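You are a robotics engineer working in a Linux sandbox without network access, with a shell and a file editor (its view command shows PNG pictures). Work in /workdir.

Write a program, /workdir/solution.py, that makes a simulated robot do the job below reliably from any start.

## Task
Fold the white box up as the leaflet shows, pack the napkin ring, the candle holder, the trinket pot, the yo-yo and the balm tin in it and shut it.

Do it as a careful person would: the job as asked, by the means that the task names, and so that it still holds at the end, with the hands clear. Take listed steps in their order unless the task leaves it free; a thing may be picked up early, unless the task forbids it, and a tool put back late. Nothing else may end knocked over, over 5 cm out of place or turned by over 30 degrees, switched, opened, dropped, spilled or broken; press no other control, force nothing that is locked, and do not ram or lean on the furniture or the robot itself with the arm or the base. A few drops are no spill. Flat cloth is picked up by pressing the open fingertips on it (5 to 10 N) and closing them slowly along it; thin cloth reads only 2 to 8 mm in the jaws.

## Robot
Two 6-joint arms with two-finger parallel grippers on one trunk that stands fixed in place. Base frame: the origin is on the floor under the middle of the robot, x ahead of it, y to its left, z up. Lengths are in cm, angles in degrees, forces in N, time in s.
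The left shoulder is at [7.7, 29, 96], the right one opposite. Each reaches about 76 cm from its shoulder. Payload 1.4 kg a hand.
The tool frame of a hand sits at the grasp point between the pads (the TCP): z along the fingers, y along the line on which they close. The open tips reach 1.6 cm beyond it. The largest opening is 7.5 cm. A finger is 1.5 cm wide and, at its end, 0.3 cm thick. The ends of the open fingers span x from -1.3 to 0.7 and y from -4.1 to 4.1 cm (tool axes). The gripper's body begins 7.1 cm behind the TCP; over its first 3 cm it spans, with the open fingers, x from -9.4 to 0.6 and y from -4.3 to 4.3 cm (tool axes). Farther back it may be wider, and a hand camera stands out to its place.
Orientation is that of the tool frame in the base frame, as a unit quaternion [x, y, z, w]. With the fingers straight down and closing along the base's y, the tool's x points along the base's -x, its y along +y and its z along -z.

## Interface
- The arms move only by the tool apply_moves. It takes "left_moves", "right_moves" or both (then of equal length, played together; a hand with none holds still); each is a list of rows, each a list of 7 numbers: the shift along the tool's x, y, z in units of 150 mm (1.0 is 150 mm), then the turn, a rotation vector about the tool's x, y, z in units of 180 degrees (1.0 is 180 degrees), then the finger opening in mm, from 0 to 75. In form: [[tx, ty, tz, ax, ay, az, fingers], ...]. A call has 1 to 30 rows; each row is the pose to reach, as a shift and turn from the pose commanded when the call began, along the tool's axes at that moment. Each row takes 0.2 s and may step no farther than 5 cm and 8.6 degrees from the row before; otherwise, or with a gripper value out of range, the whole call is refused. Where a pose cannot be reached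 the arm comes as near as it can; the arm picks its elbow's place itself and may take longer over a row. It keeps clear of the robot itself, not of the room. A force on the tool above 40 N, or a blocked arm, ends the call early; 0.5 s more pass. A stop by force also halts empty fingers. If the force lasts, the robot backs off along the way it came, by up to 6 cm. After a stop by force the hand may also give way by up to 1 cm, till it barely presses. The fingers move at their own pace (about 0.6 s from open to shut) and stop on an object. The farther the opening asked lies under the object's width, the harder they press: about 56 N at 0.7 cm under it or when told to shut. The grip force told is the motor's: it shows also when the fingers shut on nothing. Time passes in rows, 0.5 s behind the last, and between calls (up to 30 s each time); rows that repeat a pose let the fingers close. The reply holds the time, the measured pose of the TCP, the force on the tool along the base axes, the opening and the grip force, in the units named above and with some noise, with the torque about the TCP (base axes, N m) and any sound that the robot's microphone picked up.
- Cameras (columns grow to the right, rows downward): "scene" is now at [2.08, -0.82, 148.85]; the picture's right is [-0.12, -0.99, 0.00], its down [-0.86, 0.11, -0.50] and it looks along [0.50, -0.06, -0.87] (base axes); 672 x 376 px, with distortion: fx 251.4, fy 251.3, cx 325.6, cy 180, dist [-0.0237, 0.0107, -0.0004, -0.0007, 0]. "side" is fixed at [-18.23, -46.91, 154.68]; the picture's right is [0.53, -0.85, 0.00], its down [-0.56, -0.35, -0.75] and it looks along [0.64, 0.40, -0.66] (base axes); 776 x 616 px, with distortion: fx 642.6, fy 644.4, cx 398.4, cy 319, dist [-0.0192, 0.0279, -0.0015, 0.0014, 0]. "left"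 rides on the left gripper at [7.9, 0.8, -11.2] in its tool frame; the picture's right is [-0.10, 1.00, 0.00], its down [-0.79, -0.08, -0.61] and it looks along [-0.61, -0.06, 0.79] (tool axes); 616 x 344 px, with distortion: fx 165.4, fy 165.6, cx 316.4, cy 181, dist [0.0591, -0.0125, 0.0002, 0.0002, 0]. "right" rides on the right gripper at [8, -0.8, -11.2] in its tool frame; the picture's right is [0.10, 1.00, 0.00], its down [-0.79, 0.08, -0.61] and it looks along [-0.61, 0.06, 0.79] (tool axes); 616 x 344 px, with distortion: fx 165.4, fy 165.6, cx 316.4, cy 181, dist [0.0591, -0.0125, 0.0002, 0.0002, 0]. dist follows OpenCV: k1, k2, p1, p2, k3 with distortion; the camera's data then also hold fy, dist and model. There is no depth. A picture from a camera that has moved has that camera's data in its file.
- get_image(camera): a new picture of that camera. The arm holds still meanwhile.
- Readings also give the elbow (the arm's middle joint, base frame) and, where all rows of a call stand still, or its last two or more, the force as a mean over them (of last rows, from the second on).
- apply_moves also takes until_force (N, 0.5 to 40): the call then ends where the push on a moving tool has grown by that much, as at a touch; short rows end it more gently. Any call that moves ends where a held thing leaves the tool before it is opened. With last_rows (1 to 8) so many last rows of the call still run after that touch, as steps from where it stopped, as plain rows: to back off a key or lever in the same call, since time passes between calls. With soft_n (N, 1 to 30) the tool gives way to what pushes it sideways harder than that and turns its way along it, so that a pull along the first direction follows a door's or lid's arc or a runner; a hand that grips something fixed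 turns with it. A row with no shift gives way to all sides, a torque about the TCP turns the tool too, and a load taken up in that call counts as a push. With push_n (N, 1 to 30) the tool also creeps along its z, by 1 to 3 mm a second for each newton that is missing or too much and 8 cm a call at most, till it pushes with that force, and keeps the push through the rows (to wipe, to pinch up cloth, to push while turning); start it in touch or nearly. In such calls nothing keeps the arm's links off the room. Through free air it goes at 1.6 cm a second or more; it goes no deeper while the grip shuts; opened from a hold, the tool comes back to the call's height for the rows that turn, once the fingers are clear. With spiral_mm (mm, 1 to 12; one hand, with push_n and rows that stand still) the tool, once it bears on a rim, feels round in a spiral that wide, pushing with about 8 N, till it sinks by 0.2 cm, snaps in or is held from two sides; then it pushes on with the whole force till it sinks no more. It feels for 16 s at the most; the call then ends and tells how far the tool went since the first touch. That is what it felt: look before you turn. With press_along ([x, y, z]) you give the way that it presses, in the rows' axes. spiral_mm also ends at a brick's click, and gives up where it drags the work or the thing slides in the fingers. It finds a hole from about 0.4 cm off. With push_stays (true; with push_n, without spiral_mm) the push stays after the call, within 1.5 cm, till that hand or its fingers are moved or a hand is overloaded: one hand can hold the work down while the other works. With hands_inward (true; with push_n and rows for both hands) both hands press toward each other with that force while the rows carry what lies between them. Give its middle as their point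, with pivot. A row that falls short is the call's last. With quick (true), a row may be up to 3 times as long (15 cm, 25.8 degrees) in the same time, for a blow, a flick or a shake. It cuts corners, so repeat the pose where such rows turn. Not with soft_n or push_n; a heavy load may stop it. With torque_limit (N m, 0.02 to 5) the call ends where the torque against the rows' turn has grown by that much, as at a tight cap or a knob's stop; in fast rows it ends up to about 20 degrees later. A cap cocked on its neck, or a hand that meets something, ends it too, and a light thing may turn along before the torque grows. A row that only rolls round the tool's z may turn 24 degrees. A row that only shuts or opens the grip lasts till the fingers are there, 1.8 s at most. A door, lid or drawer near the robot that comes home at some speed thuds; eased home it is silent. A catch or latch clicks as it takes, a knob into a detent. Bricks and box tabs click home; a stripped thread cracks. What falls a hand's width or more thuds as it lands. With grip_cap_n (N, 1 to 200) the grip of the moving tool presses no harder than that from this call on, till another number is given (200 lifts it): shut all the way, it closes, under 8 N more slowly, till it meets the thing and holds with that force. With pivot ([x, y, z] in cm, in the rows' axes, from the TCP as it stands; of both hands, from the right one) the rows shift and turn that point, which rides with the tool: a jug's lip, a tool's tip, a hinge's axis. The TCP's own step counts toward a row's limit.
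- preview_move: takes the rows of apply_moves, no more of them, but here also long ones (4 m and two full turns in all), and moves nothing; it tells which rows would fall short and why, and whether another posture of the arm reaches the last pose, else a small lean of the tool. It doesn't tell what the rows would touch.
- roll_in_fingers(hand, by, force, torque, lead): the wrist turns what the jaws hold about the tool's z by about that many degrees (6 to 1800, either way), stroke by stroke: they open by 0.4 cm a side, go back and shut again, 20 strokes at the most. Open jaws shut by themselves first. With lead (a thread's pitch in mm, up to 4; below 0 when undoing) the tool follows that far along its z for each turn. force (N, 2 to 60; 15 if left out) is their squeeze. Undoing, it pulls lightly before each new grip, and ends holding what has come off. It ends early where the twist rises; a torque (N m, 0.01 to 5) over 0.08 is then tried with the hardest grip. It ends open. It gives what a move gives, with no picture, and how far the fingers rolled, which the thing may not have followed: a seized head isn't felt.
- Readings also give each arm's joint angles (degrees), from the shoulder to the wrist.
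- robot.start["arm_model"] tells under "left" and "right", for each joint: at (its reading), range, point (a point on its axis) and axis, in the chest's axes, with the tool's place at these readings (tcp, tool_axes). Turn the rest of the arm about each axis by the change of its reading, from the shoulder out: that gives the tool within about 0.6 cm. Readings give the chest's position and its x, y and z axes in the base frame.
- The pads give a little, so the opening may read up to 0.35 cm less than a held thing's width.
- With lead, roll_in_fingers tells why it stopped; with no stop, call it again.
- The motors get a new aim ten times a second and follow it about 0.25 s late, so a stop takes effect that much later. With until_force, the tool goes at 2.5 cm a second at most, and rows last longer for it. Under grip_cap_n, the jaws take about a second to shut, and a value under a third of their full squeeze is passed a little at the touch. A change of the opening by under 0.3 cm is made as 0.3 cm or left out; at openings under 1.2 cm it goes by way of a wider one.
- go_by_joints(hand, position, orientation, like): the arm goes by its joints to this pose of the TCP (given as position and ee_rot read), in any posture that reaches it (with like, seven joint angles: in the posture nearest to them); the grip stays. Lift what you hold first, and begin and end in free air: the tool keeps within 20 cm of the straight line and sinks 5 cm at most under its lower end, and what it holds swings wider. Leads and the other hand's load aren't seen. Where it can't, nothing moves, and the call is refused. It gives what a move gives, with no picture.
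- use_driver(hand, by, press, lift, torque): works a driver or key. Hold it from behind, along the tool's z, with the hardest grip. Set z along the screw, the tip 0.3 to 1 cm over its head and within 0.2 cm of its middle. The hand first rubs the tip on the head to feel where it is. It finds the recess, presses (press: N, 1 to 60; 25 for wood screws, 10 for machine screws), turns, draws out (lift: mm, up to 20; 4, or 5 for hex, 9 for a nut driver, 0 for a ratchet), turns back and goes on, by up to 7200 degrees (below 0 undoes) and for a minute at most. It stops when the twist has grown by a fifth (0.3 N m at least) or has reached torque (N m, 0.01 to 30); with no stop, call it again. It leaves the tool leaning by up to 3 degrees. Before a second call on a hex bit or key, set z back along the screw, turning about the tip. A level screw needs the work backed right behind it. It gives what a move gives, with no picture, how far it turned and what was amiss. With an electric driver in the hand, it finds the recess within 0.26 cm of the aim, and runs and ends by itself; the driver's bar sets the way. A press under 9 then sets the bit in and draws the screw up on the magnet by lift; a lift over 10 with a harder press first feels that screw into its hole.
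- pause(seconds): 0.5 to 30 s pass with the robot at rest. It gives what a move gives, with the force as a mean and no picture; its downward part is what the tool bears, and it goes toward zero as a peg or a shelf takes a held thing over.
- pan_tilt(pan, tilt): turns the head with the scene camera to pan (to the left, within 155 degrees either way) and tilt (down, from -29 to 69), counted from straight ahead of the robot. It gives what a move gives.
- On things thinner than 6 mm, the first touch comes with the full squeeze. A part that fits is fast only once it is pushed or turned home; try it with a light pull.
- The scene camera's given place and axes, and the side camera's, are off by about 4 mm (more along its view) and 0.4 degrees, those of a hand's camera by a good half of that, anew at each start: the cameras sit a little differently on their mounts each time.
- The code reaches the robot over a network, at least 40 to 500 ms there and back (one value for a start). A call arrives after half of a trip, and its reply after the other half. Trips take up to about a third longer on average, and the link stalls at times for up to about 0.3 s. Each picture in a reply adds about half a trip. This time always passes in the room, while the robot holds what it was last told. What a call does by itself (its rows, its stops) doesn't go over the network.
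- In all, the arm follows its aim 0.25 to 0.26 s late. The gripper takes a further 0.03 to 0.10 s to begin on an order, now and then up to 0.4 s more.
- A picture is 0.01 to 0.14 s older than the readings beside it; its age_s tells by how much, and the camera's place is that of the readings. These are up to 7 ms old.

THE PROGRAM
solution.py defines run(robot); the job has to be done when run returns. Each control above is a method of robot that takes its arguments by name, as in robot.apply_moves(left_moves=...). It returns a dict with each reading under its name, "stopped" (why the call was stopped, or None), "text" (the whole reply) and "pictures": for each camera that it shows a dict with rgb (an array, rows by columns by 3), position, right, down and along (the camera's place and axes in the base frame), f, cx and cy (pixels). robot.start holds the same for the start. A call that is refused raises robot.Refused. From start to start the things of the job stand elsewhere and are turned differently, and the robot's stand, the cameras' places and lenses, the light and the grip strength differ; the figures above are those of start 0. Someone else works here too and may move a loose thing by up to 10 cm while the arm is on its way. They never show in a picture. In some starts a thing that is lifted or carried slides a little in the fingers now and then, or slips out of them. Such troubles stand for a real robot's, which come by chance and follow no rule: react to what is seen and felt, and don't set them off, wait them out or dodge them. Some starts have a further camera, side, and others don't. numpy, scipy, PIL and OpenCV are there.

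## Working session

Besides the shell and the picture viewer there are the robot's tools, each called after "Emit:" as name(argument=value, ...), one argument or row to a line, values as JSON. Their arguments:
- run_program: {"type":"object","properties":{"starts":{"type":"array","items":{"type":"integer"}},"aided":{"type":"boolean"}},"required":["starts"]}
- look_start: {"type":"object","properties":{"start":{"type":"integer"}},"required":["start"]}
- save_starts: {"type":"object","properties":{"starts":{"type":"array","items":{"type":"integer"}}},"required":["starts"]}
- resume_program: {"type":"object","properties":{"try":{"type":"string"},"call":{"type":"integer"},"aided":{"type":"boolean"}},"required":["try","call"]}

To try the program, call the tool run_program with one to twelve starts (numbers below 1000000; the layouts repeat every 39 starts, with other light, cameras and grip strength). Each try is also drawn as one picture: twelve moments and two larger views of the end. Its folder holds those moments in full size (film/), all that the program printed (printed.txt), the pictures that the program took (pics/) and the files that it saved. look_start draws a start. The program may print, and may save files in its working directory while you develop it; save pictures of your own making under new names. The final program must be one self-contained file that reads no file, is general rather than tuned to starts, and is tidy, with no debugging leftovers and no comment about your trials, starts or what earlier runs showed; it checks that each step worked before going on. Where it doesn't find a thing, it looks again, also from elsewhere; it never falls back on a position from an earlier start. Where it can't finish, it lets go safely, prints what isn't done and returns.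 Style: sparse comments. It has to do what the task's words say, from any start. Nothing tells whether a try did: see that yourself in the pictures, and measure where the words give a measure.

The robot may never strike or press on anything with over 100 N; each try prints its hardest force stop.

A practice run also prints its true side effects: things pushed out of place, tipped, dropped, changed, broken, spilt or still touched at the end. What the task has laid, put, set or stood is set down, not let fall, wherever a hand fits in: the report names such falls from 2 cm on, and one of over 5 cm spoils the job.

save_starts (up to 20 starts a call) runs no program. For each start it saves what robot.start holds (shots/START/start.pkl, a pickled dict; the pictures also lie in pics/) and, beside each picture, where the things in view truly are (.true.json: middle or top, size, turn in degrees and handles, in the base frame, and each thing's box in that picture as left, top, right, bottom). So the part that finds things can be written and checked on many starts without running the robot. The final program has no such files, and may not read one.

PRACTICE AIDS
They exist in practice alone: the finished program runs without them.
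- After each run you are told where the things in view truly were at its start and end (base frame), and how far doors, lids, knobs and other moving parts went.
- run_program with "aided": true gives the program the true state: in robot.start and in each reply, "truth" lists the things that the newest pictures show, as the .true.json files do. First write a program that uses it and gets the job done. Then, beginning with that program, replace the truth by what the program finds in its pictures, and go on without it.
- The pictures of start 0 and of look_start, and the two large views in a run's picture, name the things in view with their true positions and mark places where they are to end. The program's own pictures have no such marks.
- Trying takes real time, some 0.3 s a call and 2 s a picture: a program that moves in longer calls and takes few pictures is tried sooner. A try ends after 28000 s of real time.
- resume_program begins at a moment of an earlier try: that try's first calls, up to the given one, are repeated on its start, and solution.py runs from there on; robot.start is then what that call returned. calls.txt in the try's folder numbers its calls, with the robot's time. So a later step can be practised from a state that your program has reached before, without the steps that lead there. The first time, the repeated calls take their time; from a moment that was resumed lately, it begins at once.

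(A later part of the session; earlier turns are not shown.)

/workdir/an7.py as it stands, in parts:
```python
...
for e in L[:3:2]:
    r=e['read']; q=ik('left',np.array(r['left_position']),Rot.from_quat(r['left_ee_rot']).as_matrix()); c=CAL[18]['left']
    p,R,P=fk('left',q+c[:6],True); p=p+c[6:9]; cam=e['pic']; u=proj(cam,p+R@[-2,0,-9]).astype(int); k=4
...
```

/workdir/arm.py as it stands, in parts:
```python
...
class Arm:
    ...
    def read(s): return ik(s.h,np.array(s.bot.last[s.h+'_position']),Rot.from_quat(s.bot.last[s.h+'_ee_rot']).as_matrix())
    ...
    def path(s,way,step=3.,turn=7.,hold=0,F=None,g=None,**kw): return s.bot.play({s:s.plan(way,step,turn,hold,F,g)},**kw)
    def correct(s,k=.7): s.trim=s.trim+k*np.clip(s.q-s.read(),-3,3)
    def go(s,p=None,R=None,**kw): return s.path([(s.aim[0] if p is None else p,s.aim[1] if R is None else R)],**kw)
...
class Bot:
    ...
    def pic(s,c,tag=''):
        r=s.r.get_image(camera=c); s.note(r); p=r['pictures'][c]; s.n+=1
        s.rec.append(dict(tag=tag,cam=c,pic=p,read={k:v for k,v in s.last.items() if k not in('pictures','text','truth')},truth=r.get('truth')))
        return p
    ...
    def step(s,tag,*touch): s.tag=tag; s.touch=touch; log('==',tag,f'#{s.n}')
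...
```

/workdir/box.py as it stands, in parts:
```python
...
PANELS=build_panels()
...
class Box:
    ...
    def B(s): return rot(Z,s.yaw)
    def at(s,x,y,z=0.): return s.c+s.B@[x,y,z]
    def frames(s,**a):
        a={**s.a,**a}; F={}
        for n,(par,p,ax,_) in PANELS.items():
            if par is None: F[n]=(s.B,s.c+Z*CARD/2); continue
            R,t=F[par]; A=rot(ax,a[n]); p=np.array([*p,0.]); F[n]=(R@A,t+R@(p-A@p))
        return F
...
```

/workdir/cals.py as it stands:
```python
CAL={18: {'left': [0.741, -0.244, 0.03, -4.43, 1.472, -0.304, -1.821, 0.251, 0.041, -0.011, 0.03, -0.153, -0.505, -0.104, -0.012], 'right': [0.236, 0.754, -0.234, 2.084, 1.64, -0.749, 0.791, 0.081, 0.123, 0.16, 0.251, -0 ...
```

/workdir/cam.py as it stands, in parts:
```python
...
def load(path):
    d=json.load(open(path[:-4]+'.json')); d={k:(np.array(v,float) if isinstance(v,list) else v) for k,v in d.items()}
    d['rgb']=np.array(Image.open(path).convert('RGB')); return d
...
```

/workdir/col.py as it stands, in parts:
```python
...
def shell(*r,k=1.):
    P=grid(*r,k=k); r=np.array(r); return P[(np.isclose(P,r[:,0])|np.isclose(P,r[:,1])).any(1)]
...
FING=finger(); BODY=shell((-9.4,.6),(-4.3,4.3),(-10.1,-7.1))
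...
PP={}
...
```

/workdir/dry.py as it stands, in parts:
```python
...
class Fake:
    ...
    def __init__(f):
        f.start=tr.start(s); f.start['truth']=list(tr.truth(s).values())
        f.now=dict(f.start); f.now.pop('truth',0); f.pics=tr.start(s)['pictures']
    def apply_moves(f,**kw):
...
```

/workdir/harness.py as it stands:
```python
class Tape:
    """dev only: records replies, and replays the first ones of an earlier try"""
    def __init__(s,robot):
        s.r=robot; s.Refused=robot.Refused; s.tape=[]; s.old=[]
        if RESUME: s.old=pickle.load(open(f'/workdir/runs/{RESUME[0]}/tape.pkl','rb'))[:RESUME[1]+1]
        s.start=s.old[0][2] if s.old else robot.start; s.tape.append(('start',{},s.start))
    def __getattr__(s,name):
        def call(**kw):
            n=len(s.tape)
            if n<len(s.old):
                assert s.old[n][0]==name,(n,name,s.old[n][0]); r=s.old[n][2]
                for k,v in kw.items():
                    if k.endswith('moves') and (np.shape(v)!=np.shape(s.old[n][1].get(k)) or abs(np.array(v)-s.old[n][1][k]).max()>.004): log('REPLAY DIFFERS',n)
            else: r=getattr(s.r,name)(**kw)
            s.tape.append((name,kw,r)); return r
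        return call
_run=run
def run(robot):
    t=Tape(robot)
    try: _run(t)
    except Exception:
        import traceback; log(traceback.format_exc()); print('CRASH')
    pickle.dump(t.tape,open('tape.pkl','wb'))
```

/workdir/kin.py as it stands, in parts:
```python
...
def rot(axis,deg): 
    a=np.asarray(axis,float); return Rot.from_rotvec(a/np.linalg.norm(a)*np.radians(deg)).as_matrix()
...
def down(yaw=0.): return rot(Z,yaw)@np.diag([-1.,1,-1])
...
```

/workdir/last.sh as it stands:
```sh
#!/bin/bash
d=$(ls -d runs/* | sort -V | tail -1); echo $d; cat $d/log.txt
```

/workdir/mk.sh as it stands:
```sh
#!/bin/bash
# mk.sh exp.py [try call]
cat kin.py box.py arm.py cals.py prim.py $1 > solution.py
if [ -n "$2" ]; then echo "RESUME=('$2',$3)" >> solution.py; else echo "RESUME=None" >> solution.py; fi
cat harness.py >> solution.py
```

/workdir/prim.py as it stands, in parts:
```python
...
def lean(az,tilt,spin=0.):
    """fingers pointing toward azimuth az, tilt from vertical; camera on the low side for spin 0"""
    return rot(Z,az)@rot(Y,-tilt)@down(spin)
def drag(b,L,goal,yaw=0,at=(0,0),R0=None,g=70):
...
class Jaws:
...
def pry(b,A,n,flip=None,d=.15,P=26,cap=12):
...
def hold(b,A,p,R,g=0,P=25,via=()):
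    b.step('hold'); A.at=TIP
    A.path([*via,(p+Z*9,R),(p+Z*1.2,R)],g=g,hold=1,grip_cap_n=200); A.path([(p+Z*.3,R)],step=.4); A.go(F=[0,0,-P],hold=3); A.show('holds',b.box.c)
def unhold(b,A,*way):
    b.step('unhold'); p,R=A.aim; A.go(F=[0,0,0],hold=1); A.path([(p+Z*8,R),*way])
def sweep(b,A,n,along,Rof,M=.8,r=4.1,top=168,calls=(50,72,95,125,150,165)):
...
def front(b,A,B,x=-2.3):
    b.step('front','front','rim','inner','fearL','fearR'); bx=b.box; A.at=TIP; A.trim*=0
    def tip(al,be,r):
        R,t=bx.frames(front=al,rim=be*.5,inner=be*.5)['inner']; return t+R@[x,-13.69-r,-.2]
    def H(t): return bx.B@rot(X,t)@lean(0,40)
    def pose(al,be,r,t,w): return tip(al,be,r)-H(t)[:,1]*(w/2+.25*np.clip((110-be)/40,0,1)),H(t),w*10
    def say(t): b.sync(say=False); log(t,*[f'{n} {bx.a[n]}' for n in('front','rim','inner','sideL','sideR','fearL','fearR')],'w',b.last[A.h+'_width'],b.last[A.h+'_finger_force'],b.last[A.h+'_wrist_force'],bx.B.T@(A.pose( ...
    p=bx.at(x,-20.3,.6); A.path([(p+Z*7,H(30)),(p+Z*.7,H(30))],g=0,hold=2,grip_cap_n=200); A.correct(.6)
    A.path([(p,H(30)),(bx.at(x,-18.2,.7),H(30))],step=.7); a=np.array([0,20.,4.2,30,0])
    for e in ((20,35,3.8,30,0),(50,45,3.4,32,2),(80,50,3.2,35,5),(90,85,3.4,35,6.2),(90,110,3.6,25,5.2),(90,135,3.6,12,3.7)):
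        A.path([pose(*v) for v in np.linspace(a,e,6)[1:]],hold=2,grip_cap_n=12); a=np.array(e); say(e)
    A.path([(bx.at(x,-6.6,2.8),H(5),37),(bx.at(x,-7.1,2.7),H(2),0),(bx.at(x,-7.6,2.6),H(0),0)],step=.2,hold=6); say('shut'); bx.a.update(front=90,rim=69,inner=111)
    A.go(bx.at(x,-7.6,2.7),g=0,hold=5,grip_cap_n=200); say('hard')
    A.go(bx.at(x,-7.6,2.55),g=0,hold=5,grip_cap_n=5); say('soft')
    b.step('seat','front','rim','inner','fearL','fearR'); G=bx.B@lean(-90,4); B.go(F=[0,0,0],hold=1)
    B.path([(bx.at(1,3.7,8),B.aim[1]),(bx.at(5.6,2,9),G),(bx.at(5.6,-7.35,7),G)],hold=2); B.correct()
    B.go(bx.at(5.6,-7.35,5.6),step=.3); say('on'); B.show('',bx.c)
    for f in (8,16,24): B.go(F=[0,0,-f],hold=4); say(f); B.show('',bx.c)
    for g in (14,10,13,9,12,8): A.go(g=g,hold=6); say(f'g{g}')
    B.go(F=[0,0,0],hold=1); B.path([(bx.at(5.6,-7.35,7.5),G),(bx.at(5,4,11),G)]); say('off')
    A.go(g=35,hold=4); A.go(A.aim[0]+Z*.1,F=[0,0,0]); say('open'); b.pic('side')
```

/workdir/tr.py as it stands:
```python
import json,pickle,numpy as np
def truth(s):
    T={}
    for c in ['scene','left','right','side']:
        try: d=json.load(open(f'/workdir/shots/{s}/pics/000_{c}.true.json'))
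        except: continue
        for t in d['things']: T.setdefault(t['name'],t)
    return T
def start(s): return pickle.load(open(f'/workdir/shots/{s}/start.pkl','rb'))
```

Emit:
resume_program(
  try="037_start28",
  call=132,
  aided=true,
)

```text
start 28: the program ran to its end; ended at 304 s after 14 calls; force stops 0; side effects: none; picture: runs/038_start28/film.png
truly, at the start (base frame, cm): white box middle [40.3, 21.9, 74.1], turned 8.0 degrees; napkin ring middle [40.8, -13.0, 75.0], turned -77.0 degrees; white box inside top [40.3, 22.1, 74.3], turned 8.0 degrees; candle holder middle [39.6, -25.4, 75.0], turned 97.0 degrees; trinket pot middle [32.2, -9.9, 75.1], turned 38.0 degrees; yo-yo middle [55.7, -17.6, 75.1], turned -125.0 degrees; balm tin middle [47.3, -5.2, 74.9], turned -77.0 degrees; white box left front ear middle [31.6, 10.2, 74.1], turned to -0.0 degrees (shut 90.0, open 0.0); white box left side middle [30.2, 20.6, 74.1], turned to -0.0 degrees (shut 90.0, open 0.0); white box front wall middle [41.7, 11.6, 74.1], turned to -0.0 degrees (shut 90.0, open 0.0); white box wall top middle [42.1, 8.7, 74.1], turned to -0.0 degrees (shut 90.0, open 0.0); white box inner wall middle [42.5, 5.9, 74.1], turned to -0.0 degrees (shut 90.0, open 0.0); white box left back ear middle [28.8, 30.9, 74.1], turned to 0.0 degrees (shut 90.0, open 0.0); white box back wall middle [38.9, 32.3, 74.1], turned to -0.0 degrees (shut 90.0, open 0.0); white box right front ear middle [51.8, 12.9, 74.1], turned to -0.0 degrees (shut 90.0, open 0.0); white box right side middle [50.4, 23.3, 74.1], turned to -0.0 degrees (shut 90.0, open 0.0)
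truly, at the end (base frame, cm): white box middle [38.2, 19.7, 74.1], turned 6.0 degrees; napkin ring middle [40.8, -13.0, 75.0], turned -77.0 degrees; white box inside top [38.2, 19.9, 74.3], turned 6.0 degrees; candle holder middle [39.6, -25.4, 75.0], turned 97.0 degrees; trinket pot middle [32.2, -9.9, 75.1], turned 38.0 degrees; yo-yo middle [55.7, -17.6, 75.1], turned -125.0 degrees; balm tin middle [47.3, -5.2, 74.9], turned -77.0 degrees; white box left front ear middle [34.3, 11.6, 76.8], turned to 89.6 degrees (shut 90.0, open 0.0); white box inner wall middle [39.0, 12.5, 76.8], turned to 98.1 degrees (shut 90.0, open 0.0); white box front wall middle [39.1, 11.8, 76.7], turned to 89.5 degrees (shut 90.0, open 0.0); white box wall top middle [39.1, 12.1, 79.3], turned to 81.0 degrees (shut 90.0, open 0.0); white box right front ear middle [43.8, 12.7, 76.7], turned to 89.6 degrees (shut 90.0, open 0.0); white box left side middle [30.6, 18.8, 76.7], turned to 89.0 degrees (shut 90.0, open 0.0); white box right back ear middle [42.1, 27.8, 76.7], turned to 88.9 degrees (shut 90.0, open 0.0); white box right side middle [45.8, 20.6, 76.7], turned to 89.7 degrees (shut 90.0, open 0.0); white box left back ear middle [32.5, 26.8, 76.8], turned to 87.9 degrees (shut 90.0, open 0.0)
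truly, parts that move: white box left front ear turns from 90 (shut) to 0 (open) degrees: -0 at the start, -0 to 90 on the way, 89.6 at the end; white box left side turns from 90 (shut) to 0 (open) degrees: -0 at the start, -0 to 89 on the way, 89 at the end; white box front wall turns from 90 (shut) to 0 (open) degrees: -0 at the start, -0 to 90.7 on the way, 89.5 at the end; white box wall top turns from 90 (shut) to 0 (open) degrees: -0 at the start, -0 to 82.7 on the way, 81 at the end; white box inner wall turns from 90 (shut) to 0 (open) degrees: -0 at the start, -0 to 134.4 on the way, 98.1 at the end; white box left back ear turns from 90 (shut) to 0 (open) degrees: 0 at the start, 0 to 88 on the way, 87.9 at the end; white box back wall turns from 90 (shut) to 0 (open) degrees: -0 at the start, -0 to 0.3 on the way, 0.2 at the end; white box right front ear turns from 90 (shut) to 0 (open) degrees: -0 at the start, -0 to 90.2 on the way, 89.6 at the end
```

```bash
cd /workdir && ./last.sh | tail -12
```

```text
 280.6  left aim [ 6.55 -6.71  5.6 ] err [-0.3   0.23 -0.44] dq [-0.03  0.56  0.17  0.17  0.18  0.42] F [-1.3, -1.5, 24.0] w 0.0 38.5
g14 front 90.5 rim 70.1 inner 103.0 sideL 89.0 sideR 90.1 fearL 90.0 fearR 90.0 w 1.43 0.1 [-1.6, -1.5, 1.0] [-1.4  -7.33  2.74] [-1.4, -1.4, 24.1]
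  !! {} stopped in row 7 (right hand): the held thing left the tool; the commanded pose is now the measured one
g10 front 90.3 rim 69.6 inner 110.5 sideL 88.9 sideR 90.0 fearL 89.8 fearR 89.8 w 0.86 51.9 [3.3, 2.4, -1.8] [-1.29 -7.59  2.74] [0.1, -3.0, 23.7]
g13 front 90.4 rim 69.0 inner 109.3 sideL 88.8 sideR 89.8 fearL 90.0 fearR 89.9 w 1.34 0.0 [2.4, 3.2, -1.6] [-1.48 -7.39  2.7 ] [-0.7, -1.5, 22.4]
  !! {} stopped in row 4 (right hand): the held thing left the tool; the commanded pose is now the measured one
g9 front 90.0 rim 69.3 inner 110.7 sideL 88.7 sideR 89.7 fearL 89.6 fearR 89.6 w 0.86 50.1 [5.2, 6.3, -2.4] [-1.63 -7.56  2.57] [-0.5, -3.0, 23.6]
  !! {'heard': 'click, click'} None
g12 front 90.5 rim 82.6 inner 97.8 sideL 88.9 sideR 89.7 fearL 90.0 fearR 90.1 w 1.25 0.2 [2.1, 3.1, -1.8] [-1.71 -7.52  2.55] [-0.2, -2.1, 20.9]
g8 front 90.5 rim 82.7 inner 97.8 sideL 89.0 sideR 89.7 fearL 90.0 fearR 90.0 w 0.97 3.6 [2.2, 1.8, -0.4] [-1.71 -7.53  2.55] [-1.0, -2.6, 23.0]
off front 89.6 rim 82.6 inner 97.8 sideL 89.0 sideR 89.7 fearL 89.6 fearR 89.6 w 0.97 3.3 [1.0, 2.1, 0.5] [-1.72 -7.65  2.57] [4.2, -0.8, -0.3]
open front 89.5 rim 81.0 inner 98.1 sideL 89.0 sideR 89.7 fearL 89.6 fearR 89.6 w 3.45 0.1 [0.7, 0.0, -3.2] [-1.61 -7.46  2.92] [4.5, -0.8, -1.0]
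```

```bash
cd /workdir
python3 - <<'E'
s=open('prim.py').read()
i=s.index("    A.go(bx.at(x,-7.6,2.7),g=0")
s=s[:i]+"""    A.go(bx.at(x,-7.4,2.5),g=14,hold=5,grip_cap_n=200); say('14')
    b.step('seat','front','rim','inner','fearL','fearR'); G=bx.B@lean(-90,4); B.go(F=[0,0,0],hold=1)
    B.path([(bx.at(1,3.7,8),B.aim[1]),(bx.at(5.6,2,9),G),(bx.at(5.6,-7.35,7),G)],hold=2); B.correct()
    B.go(bx.at(5.6,-7.35,5.6),step=.3); say('on')
    B.go(F=[0,0,-26],hold=4); say('press')
    for g in (8.5,12.5,8,12,7.5):
        A.go(bx.at(x,-7.55,2.4),g=g,hold=6); say(f'g{g}')
        if 'click' in str(b.last.get('heard')): break
    B.go(F=[0,0,0],hold=1); B.path([(bx.at(5.6,-7.35,7.5),G),(bx.at(5,4,11),G)]); say('off')
    A.go(g=35,hold=4); A.go(A.aim[0]+Z*6,F=[0,0,0]); say('open'); b.pic('side')
"""
open('prim.py','w').write(s)
E
./mk.sh e23.py 035_start28 124
```

```text
(no output)
```

Emit:
resume_program(
  try="035_start28",
  call=124,
  aided=true,
)

```text
start 28: the program ran to its end; ended at 295 s after 17 calls; force stops 0; side effects: gift box front is still touched; gift box inner is still touched; picture: runs/039_start28/film.png
truly, at the start (base frame, cm): white box middle [40.3, 21.9, 74.1], turned 8.0 degrees; napkin ring middle [40.8, -13.0, 75.0], turned -77.0 degrees; white box inside top [40.3, 22.1, 74.3], turned 8.0 degrees; candle holder middle [39.6, -25.4, 75.0], turned 97.0 degrees; trinket pot middle [32.2, -9.9, 75.1], turned 38.0 degrees; yo-yo middle [55.7, -17.6, 75.1], turned -125.0 degrees; balm tin middle [47.3, -5.2, 74.9], turned -77.0 degrees; white box left front ear middle [31.6, 10.2, 74.1], turned to -0.0 degrees (shut 90.0, open 0.0); white box left side middle [30.2, 20.6, 74.1], turned to -0.0 degrees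 (shut 90.0, open 0.0); white box front wall middle [41.7, 11.6, 74.1], turned to -0.0 degrees (shut 90.0, open 0.0); white box wall top middle [42.1, 8.7, 74.1], turned to -0.0 degrees (shut 90.0, open 0.0); white box inner wall middle [42.5, 5.9, 74.1], turned to -0.0 degrees (shut 90.0, open 0.0); white box left back ear middle [28.8, 30.9, 74.1], turned to 0.0 degrees (shut 90.0, open 0.0); white box back wall middle [38.9, 32.3, 74.1], turned to -0.0 degrees (shut 90.0, open 0.0); white box right front ear middle [51.8, 12.9, 74.1], turned to -0.0 degrees (shut 90.0, open 0.0); white box right side middle [50.4, 23.3, 74.1], turned to -0.0 degrees (shut 90.0, open 0.0)
truly, at the end (base frame, cm): white box middle [38.4, 18.7, 78.1], turned 6.0 degrees; napkin ring middle [40.8, -13.0, 75.0], turned -77.0 degrees; white box inside top [38.3, 18.9, 78.3], turned 6.0 degrees; candle holder middle [39.6, -25.4, 75.0], turned 97.0 degrees; trinket pot middle [32.2, -9.9, 75.1], turned 38.0 degrees; yo-yo middle [55.7, -17.6, 75.1], turned -125.0 degrees; balm tin middle [47.3, -5.2, 74.9], turned -77.0 degrees; white box left front ear middle [34.3, 11.2, 82.0], turned to 89.1 degrees (shut 90.0, open 0.0); white box inner wall middle [38.9, 13.5, 83.1], turned to 90.9 degrees (shut 90.0, open 0.0); white box wall top middle [39.1, 11.6, 84.8], turned to 44.3 degrees (shut 90.0, open 0.0); white box front wall middle [39.2, 11.2, 82.1], turned to 84.6 degrees (shut 90.0, open 0.0); white box right back ear middle [42.3, 27.1, 79.4], turned to 88.7 degrees (shut 90.0, open 0.0); white box right front ear middle [43.8, 12.2, 82.0], turned to 89.5 degrees (shut 90.0, open 0.0); white box right side middle [46.0, 20.0, 80.7], turned to 89.5 degrees (shut 90.0, open 0.0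); white box left side middle [30.6, 18.4, 80.7], turned to 88.4 degrees (shut 90.0, open 0.0); white box back wall middle [37.3, 29.0, 76.4], turned to 1.8 degrees (shut 90.0, open 0.0)
truly, parts that move: white box left front ear turns from 90 (shut) to 0 (open) degrees: -0 at the start, -0 to 90.6 on the way, 89.1 at the end; white box left side turns from 90 (shut) to 0 (open) degrees: -0 at the start, -0 to 89 on the way, 88.4 at the end; white box front wall turns from 90 (shut) to 0 (open) degrees: -0 at the start, -0 to 90.5 on the way, 84.6 at the end; white box wall top turns from 90 (shut) to 0 (open) degrees: -0 at the start, -0 to 70.9 on the way, 44.3 at the end; white box inner wall turns from 90 (shut) to 0 (open) degrees: -0 at the start, -0 to 134.4 on the way, 90.9 at the end; white box left back ear turns from 90 (shut) to 0 (open) degrees: 0 at the start, 0 to 88 on the way, 87.8 at the end; white box back wall turns from 90 (shut) to 0 (open) degrees: -0 at the start, -0 to 1.8 on the way, 1.8 at the end; white box right front ear turns from 90 (shut) to 0 (open) degrees: -0 at the start, -0 to 90.6 on the way, 89.5 at the end
```

```bash
cd /workdir && ./last.sh | tail -12
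```

```text
14 front 90.5 rim 37.5 inner 128.1 sideL 88.7 sideR 89.7 fearL 89.9 fearR 90.0 w 1.5 8.8 [-0.1, -6.7, 2.8] [-1.17 -7.21  2.87] [-1.7, 1.9, 27.6]
== seat #125
on front 90.5 rim 38.9 inner 127.6 sideL 89.0 sideR 89.9 fearL 89.9 fearR 90.0 w 1.45 8.0 [-0.8, -4.8, 2.7] [-1.09 -7.33  2.87] [-2.1, -0.2, 4.6]
  !! {} stopped in row 4 (right hand): the held thing left the tool; the commanded pose is now the measured one
press front 90.5 rim 70.9 inner 100.7 sideL 88.8 sideR 89.8 fearL 90.0 fearR 90.1 w 1.43 0.5 [-0.2, 0.4, 0.1] [-1.39 -7.38  2.62] [0.8, -3.0, 24.0]
g8.5 front 90.5 rim 68.6 inner 109.9 sideL 88.8 sideR 89.7 fearL 90.6 fearR 90.6 w 0.97 9.4 [3.6, 3.0, 1.3] [-1.46 -7.46  2.61] [-0.5, -1.6, 25.6]
g12.5 front 90.5 rim 68.8 inner 109.6 sideL 88.7 sideR 89.7 fearL 90.6 fearR 90.6 w 1.28 0.4 [0.9, -1.0, -0.1] [-1.76 -7.41  2.55] [0.3, -1.9, 24.1]
g8 front 90.5 rim 68.6 inner 109.9 sideL 88.7 sideR 89.7 fearL 90.5 fearR 90.6 w 0.97 11.3 [-2.0, -5.6, 1.0] [-1.74 -7.51  2.58] [-0.7, -2.6, 25.6]
g12 front 90.5 rim 68.8 inner 109.6 sideL 88.7 sideR 89.7 fearL 90.5 fearR 90.6 w 1.25 1.0 [-0.5, -2.3, 0.2] [-1.79 -7.37  2.57] [1.0, -0.7, 23.9]
g7.5 front 90.4 rim 69.2 inner 110.8 sideL 88.5 sideR 89.6 fearL 89.9 fearR 89.9 w 0.88 28.8 [-2.9, -6.4, 0.2] [-1.7  -7.63  2.55] [1.2, -1.8, 24.4]
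off front 90.0 rim 69.1 inner 111.0 sideL 88.5 sideR 89.6 fearL 89.6 fearR 89.6 w 0.88 28.3 [-2.0, -4.3, 0.2] [-1.82 -7.57  2.6 ] [4.2, -0.5, -0.3]
open front 84.7 rim 44.4 inner 91.2 sideL 88.4 sideR 89.5 fearL 89.2 fearR 89.5 w 3.5 0.9 [0.1, 0.4, -4.1] [-1.55 -6.09  8.69] [2.8, -0.6, -0.9]
```

```bash
cd /workdir && python3 - <<'E'
s=open('prim.py').read()
i=s.index("    for g in (8.5,12.5,8,12,7.5):")
j=s.index("    B.go(F=[0,0,0],hold=1); B.path([(bx.at(5.6,-7.35,7.5)")
s=s[:i]+"""    for g in (8.5,8,7.5):
        B.go(F=[0,0,-3],hold=2); A.go(bx.at(x,-7.5,1.5),g=14,hold=3); say('low')
        A.go(bx.at(x,-7.7,1.4),g=g,hold=5); say(f'g{g}')
        B.go(F=[0,0,-26],hold=4); say('press')
        if 'click' in str(b.last.get('heard')): break
"""+s[j:]
s=s.replace("A.go(g=35,hold=4); A.go(A.aim[0]+Z*6,F=[0,0,0]); say('open')","A.go(g=35,hold=4); A.go(A.aim[0]+Z*7,F=[0,0,0]); say('open')")
open('prim.py','w').write(s)
E
grep -n "" runs/039_start28/calls.txt | sed -n 124,134p; ./mk.sh e23.py 039_start28 128
```

```text
124:124 264.4 s apply_moves
125:125 267.5 s apply_moves
126:126 268.6 s apply_moves
127:127 272.0 s apply_moves
128:128 273.8 s apply_moves
129:129 275.7 s apply_moves
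130:130 276.9 s apply_moves
131:131 279.1 s apply_moves
132:132 281.3 s apply_moves
133:133 283.4 s apply_moves
134:134 285.6 s apply_moves
```

Emit:
resume_program(
  try="039_start28",
  call=128,
  aided=true,
)

```text
start 28: the program ran to its end; ended at 306 s after 21 calls; force stops 0; side effects: none; picture: runs/040_start28/film.png
truly, at the start (base frame, cm): white box middle [40.3, 21.9, 74.1], turned 8.0 degrees; napkin ring middle [40.8, -13.0, 75.0], turned -77.0 degrees; white box inside top [40.3, 22.1, 74.3], turned 8.0 degrees; candle holder middle [39.6, -25.4, 75.0], turned 97.0 degrees; trinket pot middle [32.2, -9.9, 75.1], turned 38.0 degrees; yo-yo middle [55.7, -17.6, 75.1], turned -125.0 degrees; balm tin middle [47.3, -5.2, 74.9], turned -77.0 degrees; white box left front ear middle [31.6, 10.2, 74.1], turned to -0.0 degrees (shut 90.0, open 0.0); white box left side middle [30.2, 20.6, 74.1], turned to -0.0 degrees (shut 90.0, open 0.0); white box front wall middle [41.7, 11.6, 74.1], turned to -0.0 degrees (shut 90.0, open 0.0); white box wall top middle [42.1, 8.7, 74.1], turned to -0.0 degrees (shut 90.0, open 0.0); white box inner wall middle [42.5, 5.9, 74.1], turned to -0.0 degrees (shut 90.0, open 0.0); white box left back ear middle [28.8, 30.9, 74.1], turned to 0.0 degrees (shut 90.0, open 0.0); white box back wall middle [38.9, 32.3, 74.1], turned to -0.0 degrees (shut 90.0, open 0.0); white box right front ear middle [51.8, 12.9, 74.1], turned to -0.0 degrees (shut 90.0, open 0.0); white box right side middle [50.4, 23.3, 74.1], turned to -0.0 degrees (shut 90.0, open 0.0)
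truly, at the end (base frame, cm): white box middle [38.4, 20.5, 74.2], turned 5.0 degrees; napkin ring middle [40.8, -13.0, 75.0], turned -77.0 degrees; white box inside top [38.4, 20.7, 74.3], turned 5.0 degrees; candle holder middle [39.6, -25.4, 75.0], turned 97.0 degrees; trinket pot middle [32.2, -9.9, 75.1], turned 38.0 degrees; yo-yo middle [55.7, -17.6, 75.1], turned -125.0 degrees; balm tin middle [47.3, -5.2, 74.9], turned -77.0 degrees; white box wall top middle [39.1, 12.9, 79.4], turned to 70.3 degrees (shut 90.0, open 0.0); white box left front ear middle [34.3, 12.5, 76.8], turned to 89.6 degrees (shut 90.0, open 0.0); white box inner wall middle [39.0, 13.3, 77.0], turned to 108.5 degrees (shut 90.0, open 0.0); white box front wall middle [39.1, 12.6, 76.7], turned to 89.8 degrees (shut 90.0, open 0.0); white box right front ear middle [43.8, 13.4, 76.7], turned to 89.6 degrees (shut 90.0, open 0.0); white box right back ear middle [42.6, 28.5, 76.8], turned to 88.8 degrees (shut 90.0, open 0.0); white box right side middle [46.1, 21.2, 76.7], turned to 89.0 degrees (shut 90.0, open 0.0); white box left side middle [30.7, 19.9, 76.7], turned to 88.6 degrees (shut 90.0, open 0.0); white box left back ear middle [32.9, 27.8, 76.8], turned to 87.7 degrees (shut 90.0, open 0.0)
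truly, parts that move: white box left front ear turns from 90 (shut) to 0 (open) degrees: -0 at the start, -0 to 90 on the way, 89.6 at the end; white box left side turns from 90 (shut) to 0 (open) degrees: -0 at the start, -0 to 89.1 on the way, 88.6 at the end; white box front wall turns from 90 (shut) to 0 (open) degrees: -0 at the start, -0 to 90.5 on the way, 89.8 at the end; white box wall top turns from 90 (shut) to 0 (open) degrees: -0 at the start, -0 to 76.6 on the way, 70.3 at the end; white box inner wall turns from 90 (shut) to 0 (open) degrees: -0 at the start, -0 to 134.4 on the way, 108.5 at the end; white box left back ear turns from 90 (shut) to 0 (open) degrees: 0 at the start, 0 to 88 on the way, 87.7 at the end; white box back wall turns from 90 (shut) to 0 (open) degrees: -0 at the start, -0 to 0.3 on the way, 0.2 at the end; white box right front ear turns from 90 (shut) to 0 (open) degrees: -0 at the start, -0 to 90.2 on the way, 89.6 at the end
```

```bash
cd /workdir && ./last.sh | tail -16
```

```text
== seat #125
on front 90.5 rim 38.9 inner 127.6 sideL 89.0 sideR 89.9 fearL 89.9 fearR 90.0 w 1.45 8.0 [-0.8, -4.8, 2.7] [-1.09 -7.33  2.87] [-2.1, -0.2, 4.6]
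  !! {} stopped in row 1 (right hand): the held thing left the tool; the commanded pose is now the measured one
press front 90.4 rim 71.6 inner 99.4 sideL 89.0 sideR 89.8 fearL 90.0 fearR 90.0 w 1.43 0.7 [0.5, -1.2, 0.8] [-1.01 -7.38  2.96] [-0.3, -1.7, 22.8]
low front 90.5 rim 69.0 inner 103.4 sideL 88.9 sideR 89.7 fearL 90.0 fearR 90.0 w 1.43 1.2 [-0.3, -3.9, 4.4] [-1.42 -7.29  2.02] [-0.4, -0.1, 5.2]
  !! {} stopped in row 5 (right hand): the held thing left the tool; the commanded pose is now the measured one
g8.5 front 89.9 rim 71.6 inner 108.6 sideL 88.4 sideR 89.7 fearL 89.6 fearR 89.6 w 0.86 43.0 [0.2, -1.4, 0.6] [-1.37 -7.58  2.08] [-5.0, 2.3, 1.3]
press front 89.9 rim 71.7 inner 108.5 sideL 88.4 sideR 89.7 fearL 89.6 fearR 89.6 w 0.86 43.7 [0.5, -0.1, -1.5] [-1.5  -7.56  2.07] [1.0, -1.8, 21.4]
low front 89.5 rim 67.7 inner 105.6 sideL 88.3 sideR 89.7 fearL 89.6 fearR 89.6 w 1.39 1.5 [-0.6, -7.3, 1.8] [-1.66 -7.36  2.01] [-1.1, -0.2, 3.2]
g8 front 90.1 rim 68.1 inner 111.8 sideL 88.3 sideR 89.7 fearL 89.7 fearR 89.7 w 0.92 6.7 [-3.2, -6.9, 3.9] [-1.53 -7.64  1.93] [-0.9, 0.8, 2.6]
press front 89.8 rim 74.6 inner 105.6 sideL 88.6 sideR 89.7 fearL 89.6 fearR 89.6 w 0.95 6.6 [-1.6, -4.6, 2.1] [-1.53 -7.63  1.89] [-0.9, 0.1, 20.6]
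low front 89.7 rim 75.6 inner 103.4 sideL 88.6 sideR 89.6 fearL 89.6 fearR 89.6 w 1.45 0.4 [-1.7, -7.2, 1.8] [-1.74 -7.33  1.87] [-0.5, -0.6, 2.8]
g7.5 front 89.8 rim 75.1 inner 105.1 sideL 88.6 sideR 89.1 fearL 89.6 fearR 89.6 w 0.95 12.6 [-0.1, 1.9, 4.0] [-1.84 -7.57  1.84] [-0.3, 1.4, 1.6]
press front 89.8 rim 75.4 inner 104.9 sideL 88.6 sideR 89.1 fearL 89.6 fearR 89.6 w 0.95 13.4 [-0.7, 0.5, 2.9] [-1.82 -7.56  1.83] [0.2, 0.4, 18.8]
off front 89.8 rim 75.2 inner 105.1 sideL 88.6 sideR 89.0 fearL 89.6 fearR 89.6 w 0.92 11.8 [-0.1, 0.6, 3.4] [-1.7  -7.6   1.85] [4.8, -1.1, 0.3]
open front 89.8 rim 70.3 inner 108.5 sideL 88.6 sideR 89.0 fearL 89.6 fearR 89.6 w 3.52 0.0 [0.6, 0.3, -1.0] [-1.65 -7.17  8.9 ] [4.4, -0.7, -0.8]
```

```bash
cd /workdir
cat > s2.py <<'E'
import col,itertools,numpy as np,tr
from col import *
def lean(az,tilt,spin=0.): return rot(Z,az)@rot(Y,-tilt)@down(spin)
names=['napkin ring','candle holder','trinket pot','yo-yo','balm tin']
P=np.array([[tr.truth(s)[n]['centre'][:2] for n in names if n in tr.truth(s)] for s in range(39) if all(n in tr.truth(s) for n in names)])
print(P.shape); r=np.linalg.norm(P-[6,-30],axis=2); print('R radius',np.percentile(r,[0,10,25,50,75,90,97,100]).round(1)); rl=np.linalg.norm(P-[6,30],axis=2); print('min',np.percentile(np.minimum(r,rl),[0,10,25,50,75,90,97,100]).round(1))
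print({n:sorted(set(tuple(tr.truth(s)[n]['size']) for s in range(39) if n in tr.truth(s))) for n in names})
print(sorted(set(tuple(tr.truth(s)['white box']['size']) for s in range(39) if 'white box' in tr.truth(s))))
bx=Box((0,0),0); bx.a.update(front=90,rim=82,inner=98,sideL=89,sideR=89,fearL=90,fearR=90,bearL=89,bearR=89); F=bx.frames()
T=cKDTree(np.concatenate([PP[n]@F[n][0].T+F[n][1] for n in PANELS if n not in('floor','back','lid','flap','wingL','wingR')]))
def clear(x,y,az,t,w=5.6):
    R=lean(az,t); p=bx.at(x,y,1.0+.7*np.sin(np.radians(t)))-R[:,2]*1.6; f=FING+[0,w/2,0]
    A=np.r_[f,f*[1,-1,1],BODY,shell((-1.5,1.5),(-1.5,1.5),(-1.5,1.5))+[8.4,-.8,-12]]@R.T+p
    return T.query(A)[0].min()-.15
for x,y in((3.75,3.9),(-3.75,3.9),(3.75,-3.5),(-3.75,-3.5),(0,0)):
    print(x,y)
    for t in (0,15,25,35,43): print('  ',t,' '.join(f'{clear(x,y,az,t):5.1f}' for az in range(-45,136,15)))
print('az  ',' '.join(f'{a:5d}' for a in range(-45,136,15)))
E
python3 s2.py
```

```text
(39, 5, 2)
R radius [15.7 30.1 34.7 42.4 51.1 58.6 64.2 76.9]
min [15.7 30.  34.3 41.3 50.5 57.7 61.2 67.8]
{'napkin ring': [(4.6, 4.6, 2.0)], 'candle holder': [(5.4, 5.4, 2.1)], 'trinket pot': [(4.4, 4.4, 2.2)], 'yo-yo': [(5.0, 5.0, 2.2)], 'balm tin': [(4.8, 4.8, 1.9)]}
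[(15.3, 15.8, 0.3)]
3.75 3.9
   0   0.0  -0.0   0.0   0.0   0.0  -0.0  -0.0  -0.1  -0.1  -0.0  -0.0  -0.0   0.1
   15   0.1   0.1   0.0  -0.0  -0.0   0.0  -0.1  -0.0  -0.1  -0.1  -0.1  -0.1  -0.0
   25  -0.1   0.0  -0.0  -0.0  -0.0   0.0  -0.0  -0.1  -0.1  -0.1  -0.0   0.0  -0.0
   35  -0.0  -0.1   0.0  -0.0   0.0   0.1   0.2   0.1  -0.0  -0.1  -0.1   0.0  -0.0
   43  -0.0  -0.1  -0.1  -0.0   0.1   0.0  -0.0   0.0   0.1  -0.1  -0.1  -0.0  -0.1
-3.75 3.9
   0   0.2   0.1   0.0   0.0   0.0   0.1   0.1  -0.0  -0.0  -0.0  -0.1  -0.1  -0.0
   15  -0.0   0.0  -0.0  -0.0  -0.0   0.0  -0.0  -0.1  -0.1  -0.1  -0.1  -0.0  -0.1
   25  -0.0   0.0  -0.1  -0.1  -0.1  -0.1  -0.0   0.0  -0.0  -0.1  -0.1  -0.1  -0.0
   35  -0.0  -0.0  -0.0  -0.1  -0.1  -0.1  -0.0   0.0  -0.1  -0.1  -0.0   0.1   0.1
   43  -0.1  -0.0  -0.1  -0.1  -0.1   0.0  -0.1  -0.0  -0.1  -0.1   0.1   0.1  -0.0
3.75 -3.5
   0  -0.1  -0.1  -0.1  -0.0  -0.0  -0.0  -0.0  -0.0  -0.1  -0.0  -0.0   0.1   0.0
   15  -0.0  -0.1  -0.1  -0.1  -0.1  -0.1  -0.0  -0.0  -0.0  -0.1  -0.1  -0.1  -0.0
   25  -0.0  -0.0  -0.1  -0.1  -0.1  -0.1  -0.0  -0.0  -0.1  -0.1  -0.0  -0.0  -0.0
   35  -0.0   0.0  -0.1  -0.0  -0.0  -0.1  -0.1  -0.0  -0.0  -0.0  -0.0  -0.0  -0.1
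   43   0.0   0.1  -0.1  -0.0  -0.1  -0.1  -0.1  -0.0   0.0  -0.0  -0.0  -0.0  -0.1
-3.75 -3.5
   0  -0.0  -0.1  -0.1  -0.0  -0.1  -0.0   0.0   0.1  -0.0  -0.0  -0.1  -0.0  -0.0
   15  -0.0  -0.1  -0.1  -0.1  -0.1  -0.1  -0.0  -0.1  -0.1  -0.1  -0.0  -0.0  -0.0
   25  -0.0  -0.0  -0.0  -0.1  -0.1   0.0  -0.0  -0.0  -0.0  -0.1  -0.1  -0.0  -0.0
   35  -0.1  -0.0  -0.1  -0.0  -0.0  -0.1  -0.1  -0.0  -0.0  -0.0  -0.0  -0.0  -0.1
   43  -0.0  -0.0  -0.1  -0.0  -0.1  -0.0  -0.1  -0.0  -0.0  -0.0   0.0  -0.0  -0.1
0 0
   0   0.0   0.2   0.7   1.3   0.7   0.3   0.3   0.7   1.1   1.3   1.1   0.7   0.3
   15   1.5   1.6   2.1   2.4   2.0   2.0   2.0   2.1   2.5   2.9   2.5   2.1   2.0
   25   2.1   2.3   2.6   2.3   1.7   1.5   1.6   2.0   2.2   2.7   2.2   2.0   1.6
   35   1.3   1.6   2.0   2.0   1.2   0.8   0.8   1.2   1.7   2.5   1.7   1.2   0.8
   43   0.6   0.8   1.2   1.8   0.8   0.3   0.3   0.4   0.9   1.8   0.9   0.4   0.3
az     -45   -30   -15     0    15    30    45    60    75    90   105   120   135
```

```bash
cd /workdir
python3 - <<'E'
s=open('dry.py').read()
s=s.replace("        f.now=dict(f.start)","""        if os.environ.get('FROM'):
            n,c=os.environ['FROM'].split(':'); f.start=pickle.load(open(f'/workdir/runs/{n}/tape.pkl','rb'))[int(c)][2]
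        f.now=dict(f.start)""")
open('dry.py','w').write(s)
import pickle
t=pickle.load(open('runs/038_start28/tape.pkl','rb')); print(len(t),[x[0] for x in t[-3:]]); r=t[-2][2]; print([x['name'] for x in r['truth']],r['left_position'],r['right_position'])
E
cat > e24.py <<'E'
def wings(b):
    L,R=b.L,b.R; bx=b.box
    b.step('up'); R.go(R.aim[0]+Z*6); R.go(bx.at(0,-25,14),bx.B@lean(70,30)); L.go(bx.at(0,20,9),bx.B@down(0))
    drag(b,L,(38.5,6.5),at=(0,1),g=40)
    L.go(bx.at(0,20,9)); pry(b,L,'flap'); L.go(bx.at(0,22,9),bx.B@down(-90))
    pry(b,L,'wingR'); pry(b,L,'wingL'); L.go(bx.at(-11,28,8),bx.B@lean(-85,30))
    hold(b,R,bx.at(3,16),bx.B@lean(66,33),via=[(bx.at(0,0,12),bx.B@lean(66,40))],P=22)
    W=dict(M=.35,r=3.4,calls=(50,72,95,125,150,172))
    sweep(b,L,'wingL',2,lambda t:bx.B@rot(Y,-np.interp(t,[30,60,110],[3,6,18]))@lean(-90,30),**W)
    L.go(bx.at(-6,30,9)); L.go(bx.at(11,28,8),bx.B@lean(-90,30)); unhold(b,R)
    hold(b,R,bx.at(-2,16),bx.B@lean(70,33),P=22)
    sweep(b,L,'wingR',-2,lambda t:bx.B@rot(Y,np.interp(t,[30,80],[3,18]))@lean(-90,30),**W)
    L.go(bx.at(5,32,9)); L.go(bx.at(0,34,8),bx.B@lean(0,20))
    sweep(b,L,'flap',0,lambda t:bx.B@rot(X,-np.interp(t,[30,80],[3,15]))@lean(0,20),M=.35,r=3.4,calls=(50,72,95,112))
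def run(robot):
    b=Bot(robot,CAL[28]); b.box.a.update(front=90,rim=81,inner=98,sideL=89,sideR=90,fearL=90,fearR=90,bearL=88,bearR=89); wings(b); b.pic('side')
E
./mk.sh e24.py; FROM=038_start28:145 python3 dry.py 28 ''
```

```text
147 ['apply_moves', 'get_image', 'get_image']
CRASH
Traceback (most recent call last):
  File "/workdir/solution.py", line 299, in run
    try: _run(t)
  File "/workdir/solution.py", line 278, in run
    b=Bot(robot,CAL[28]); b.box.a.update(front=90,rim=81,inner=98,sideL=89,sideR=90,fearL=90,fearR=90,bearL=88,bearR=89); wings(b); b.pic('side')
  File "/workdir/solution.py", line 114, in __init__
    s.L,s.R=Arm(s,'left',cal['left']),Arm(s,'right',cal['right'])
  File "/workdir/solution.py", line 82, in __init__
    s.bot=bot; s.h=h; s.off=np.array(cal[:6]); s.shift=np.array(cal[6:9]); s.cmd=s.read(); s.lead=np.zeros(6); s.trim=np.zeros(6)
  File "/workdir/solution.py", line 84, in read
KeyError: 'left_position'
Traceback (most recent call last):
  File "<stdin>", line 7, in <module>
KeyError: 'left_position'
```

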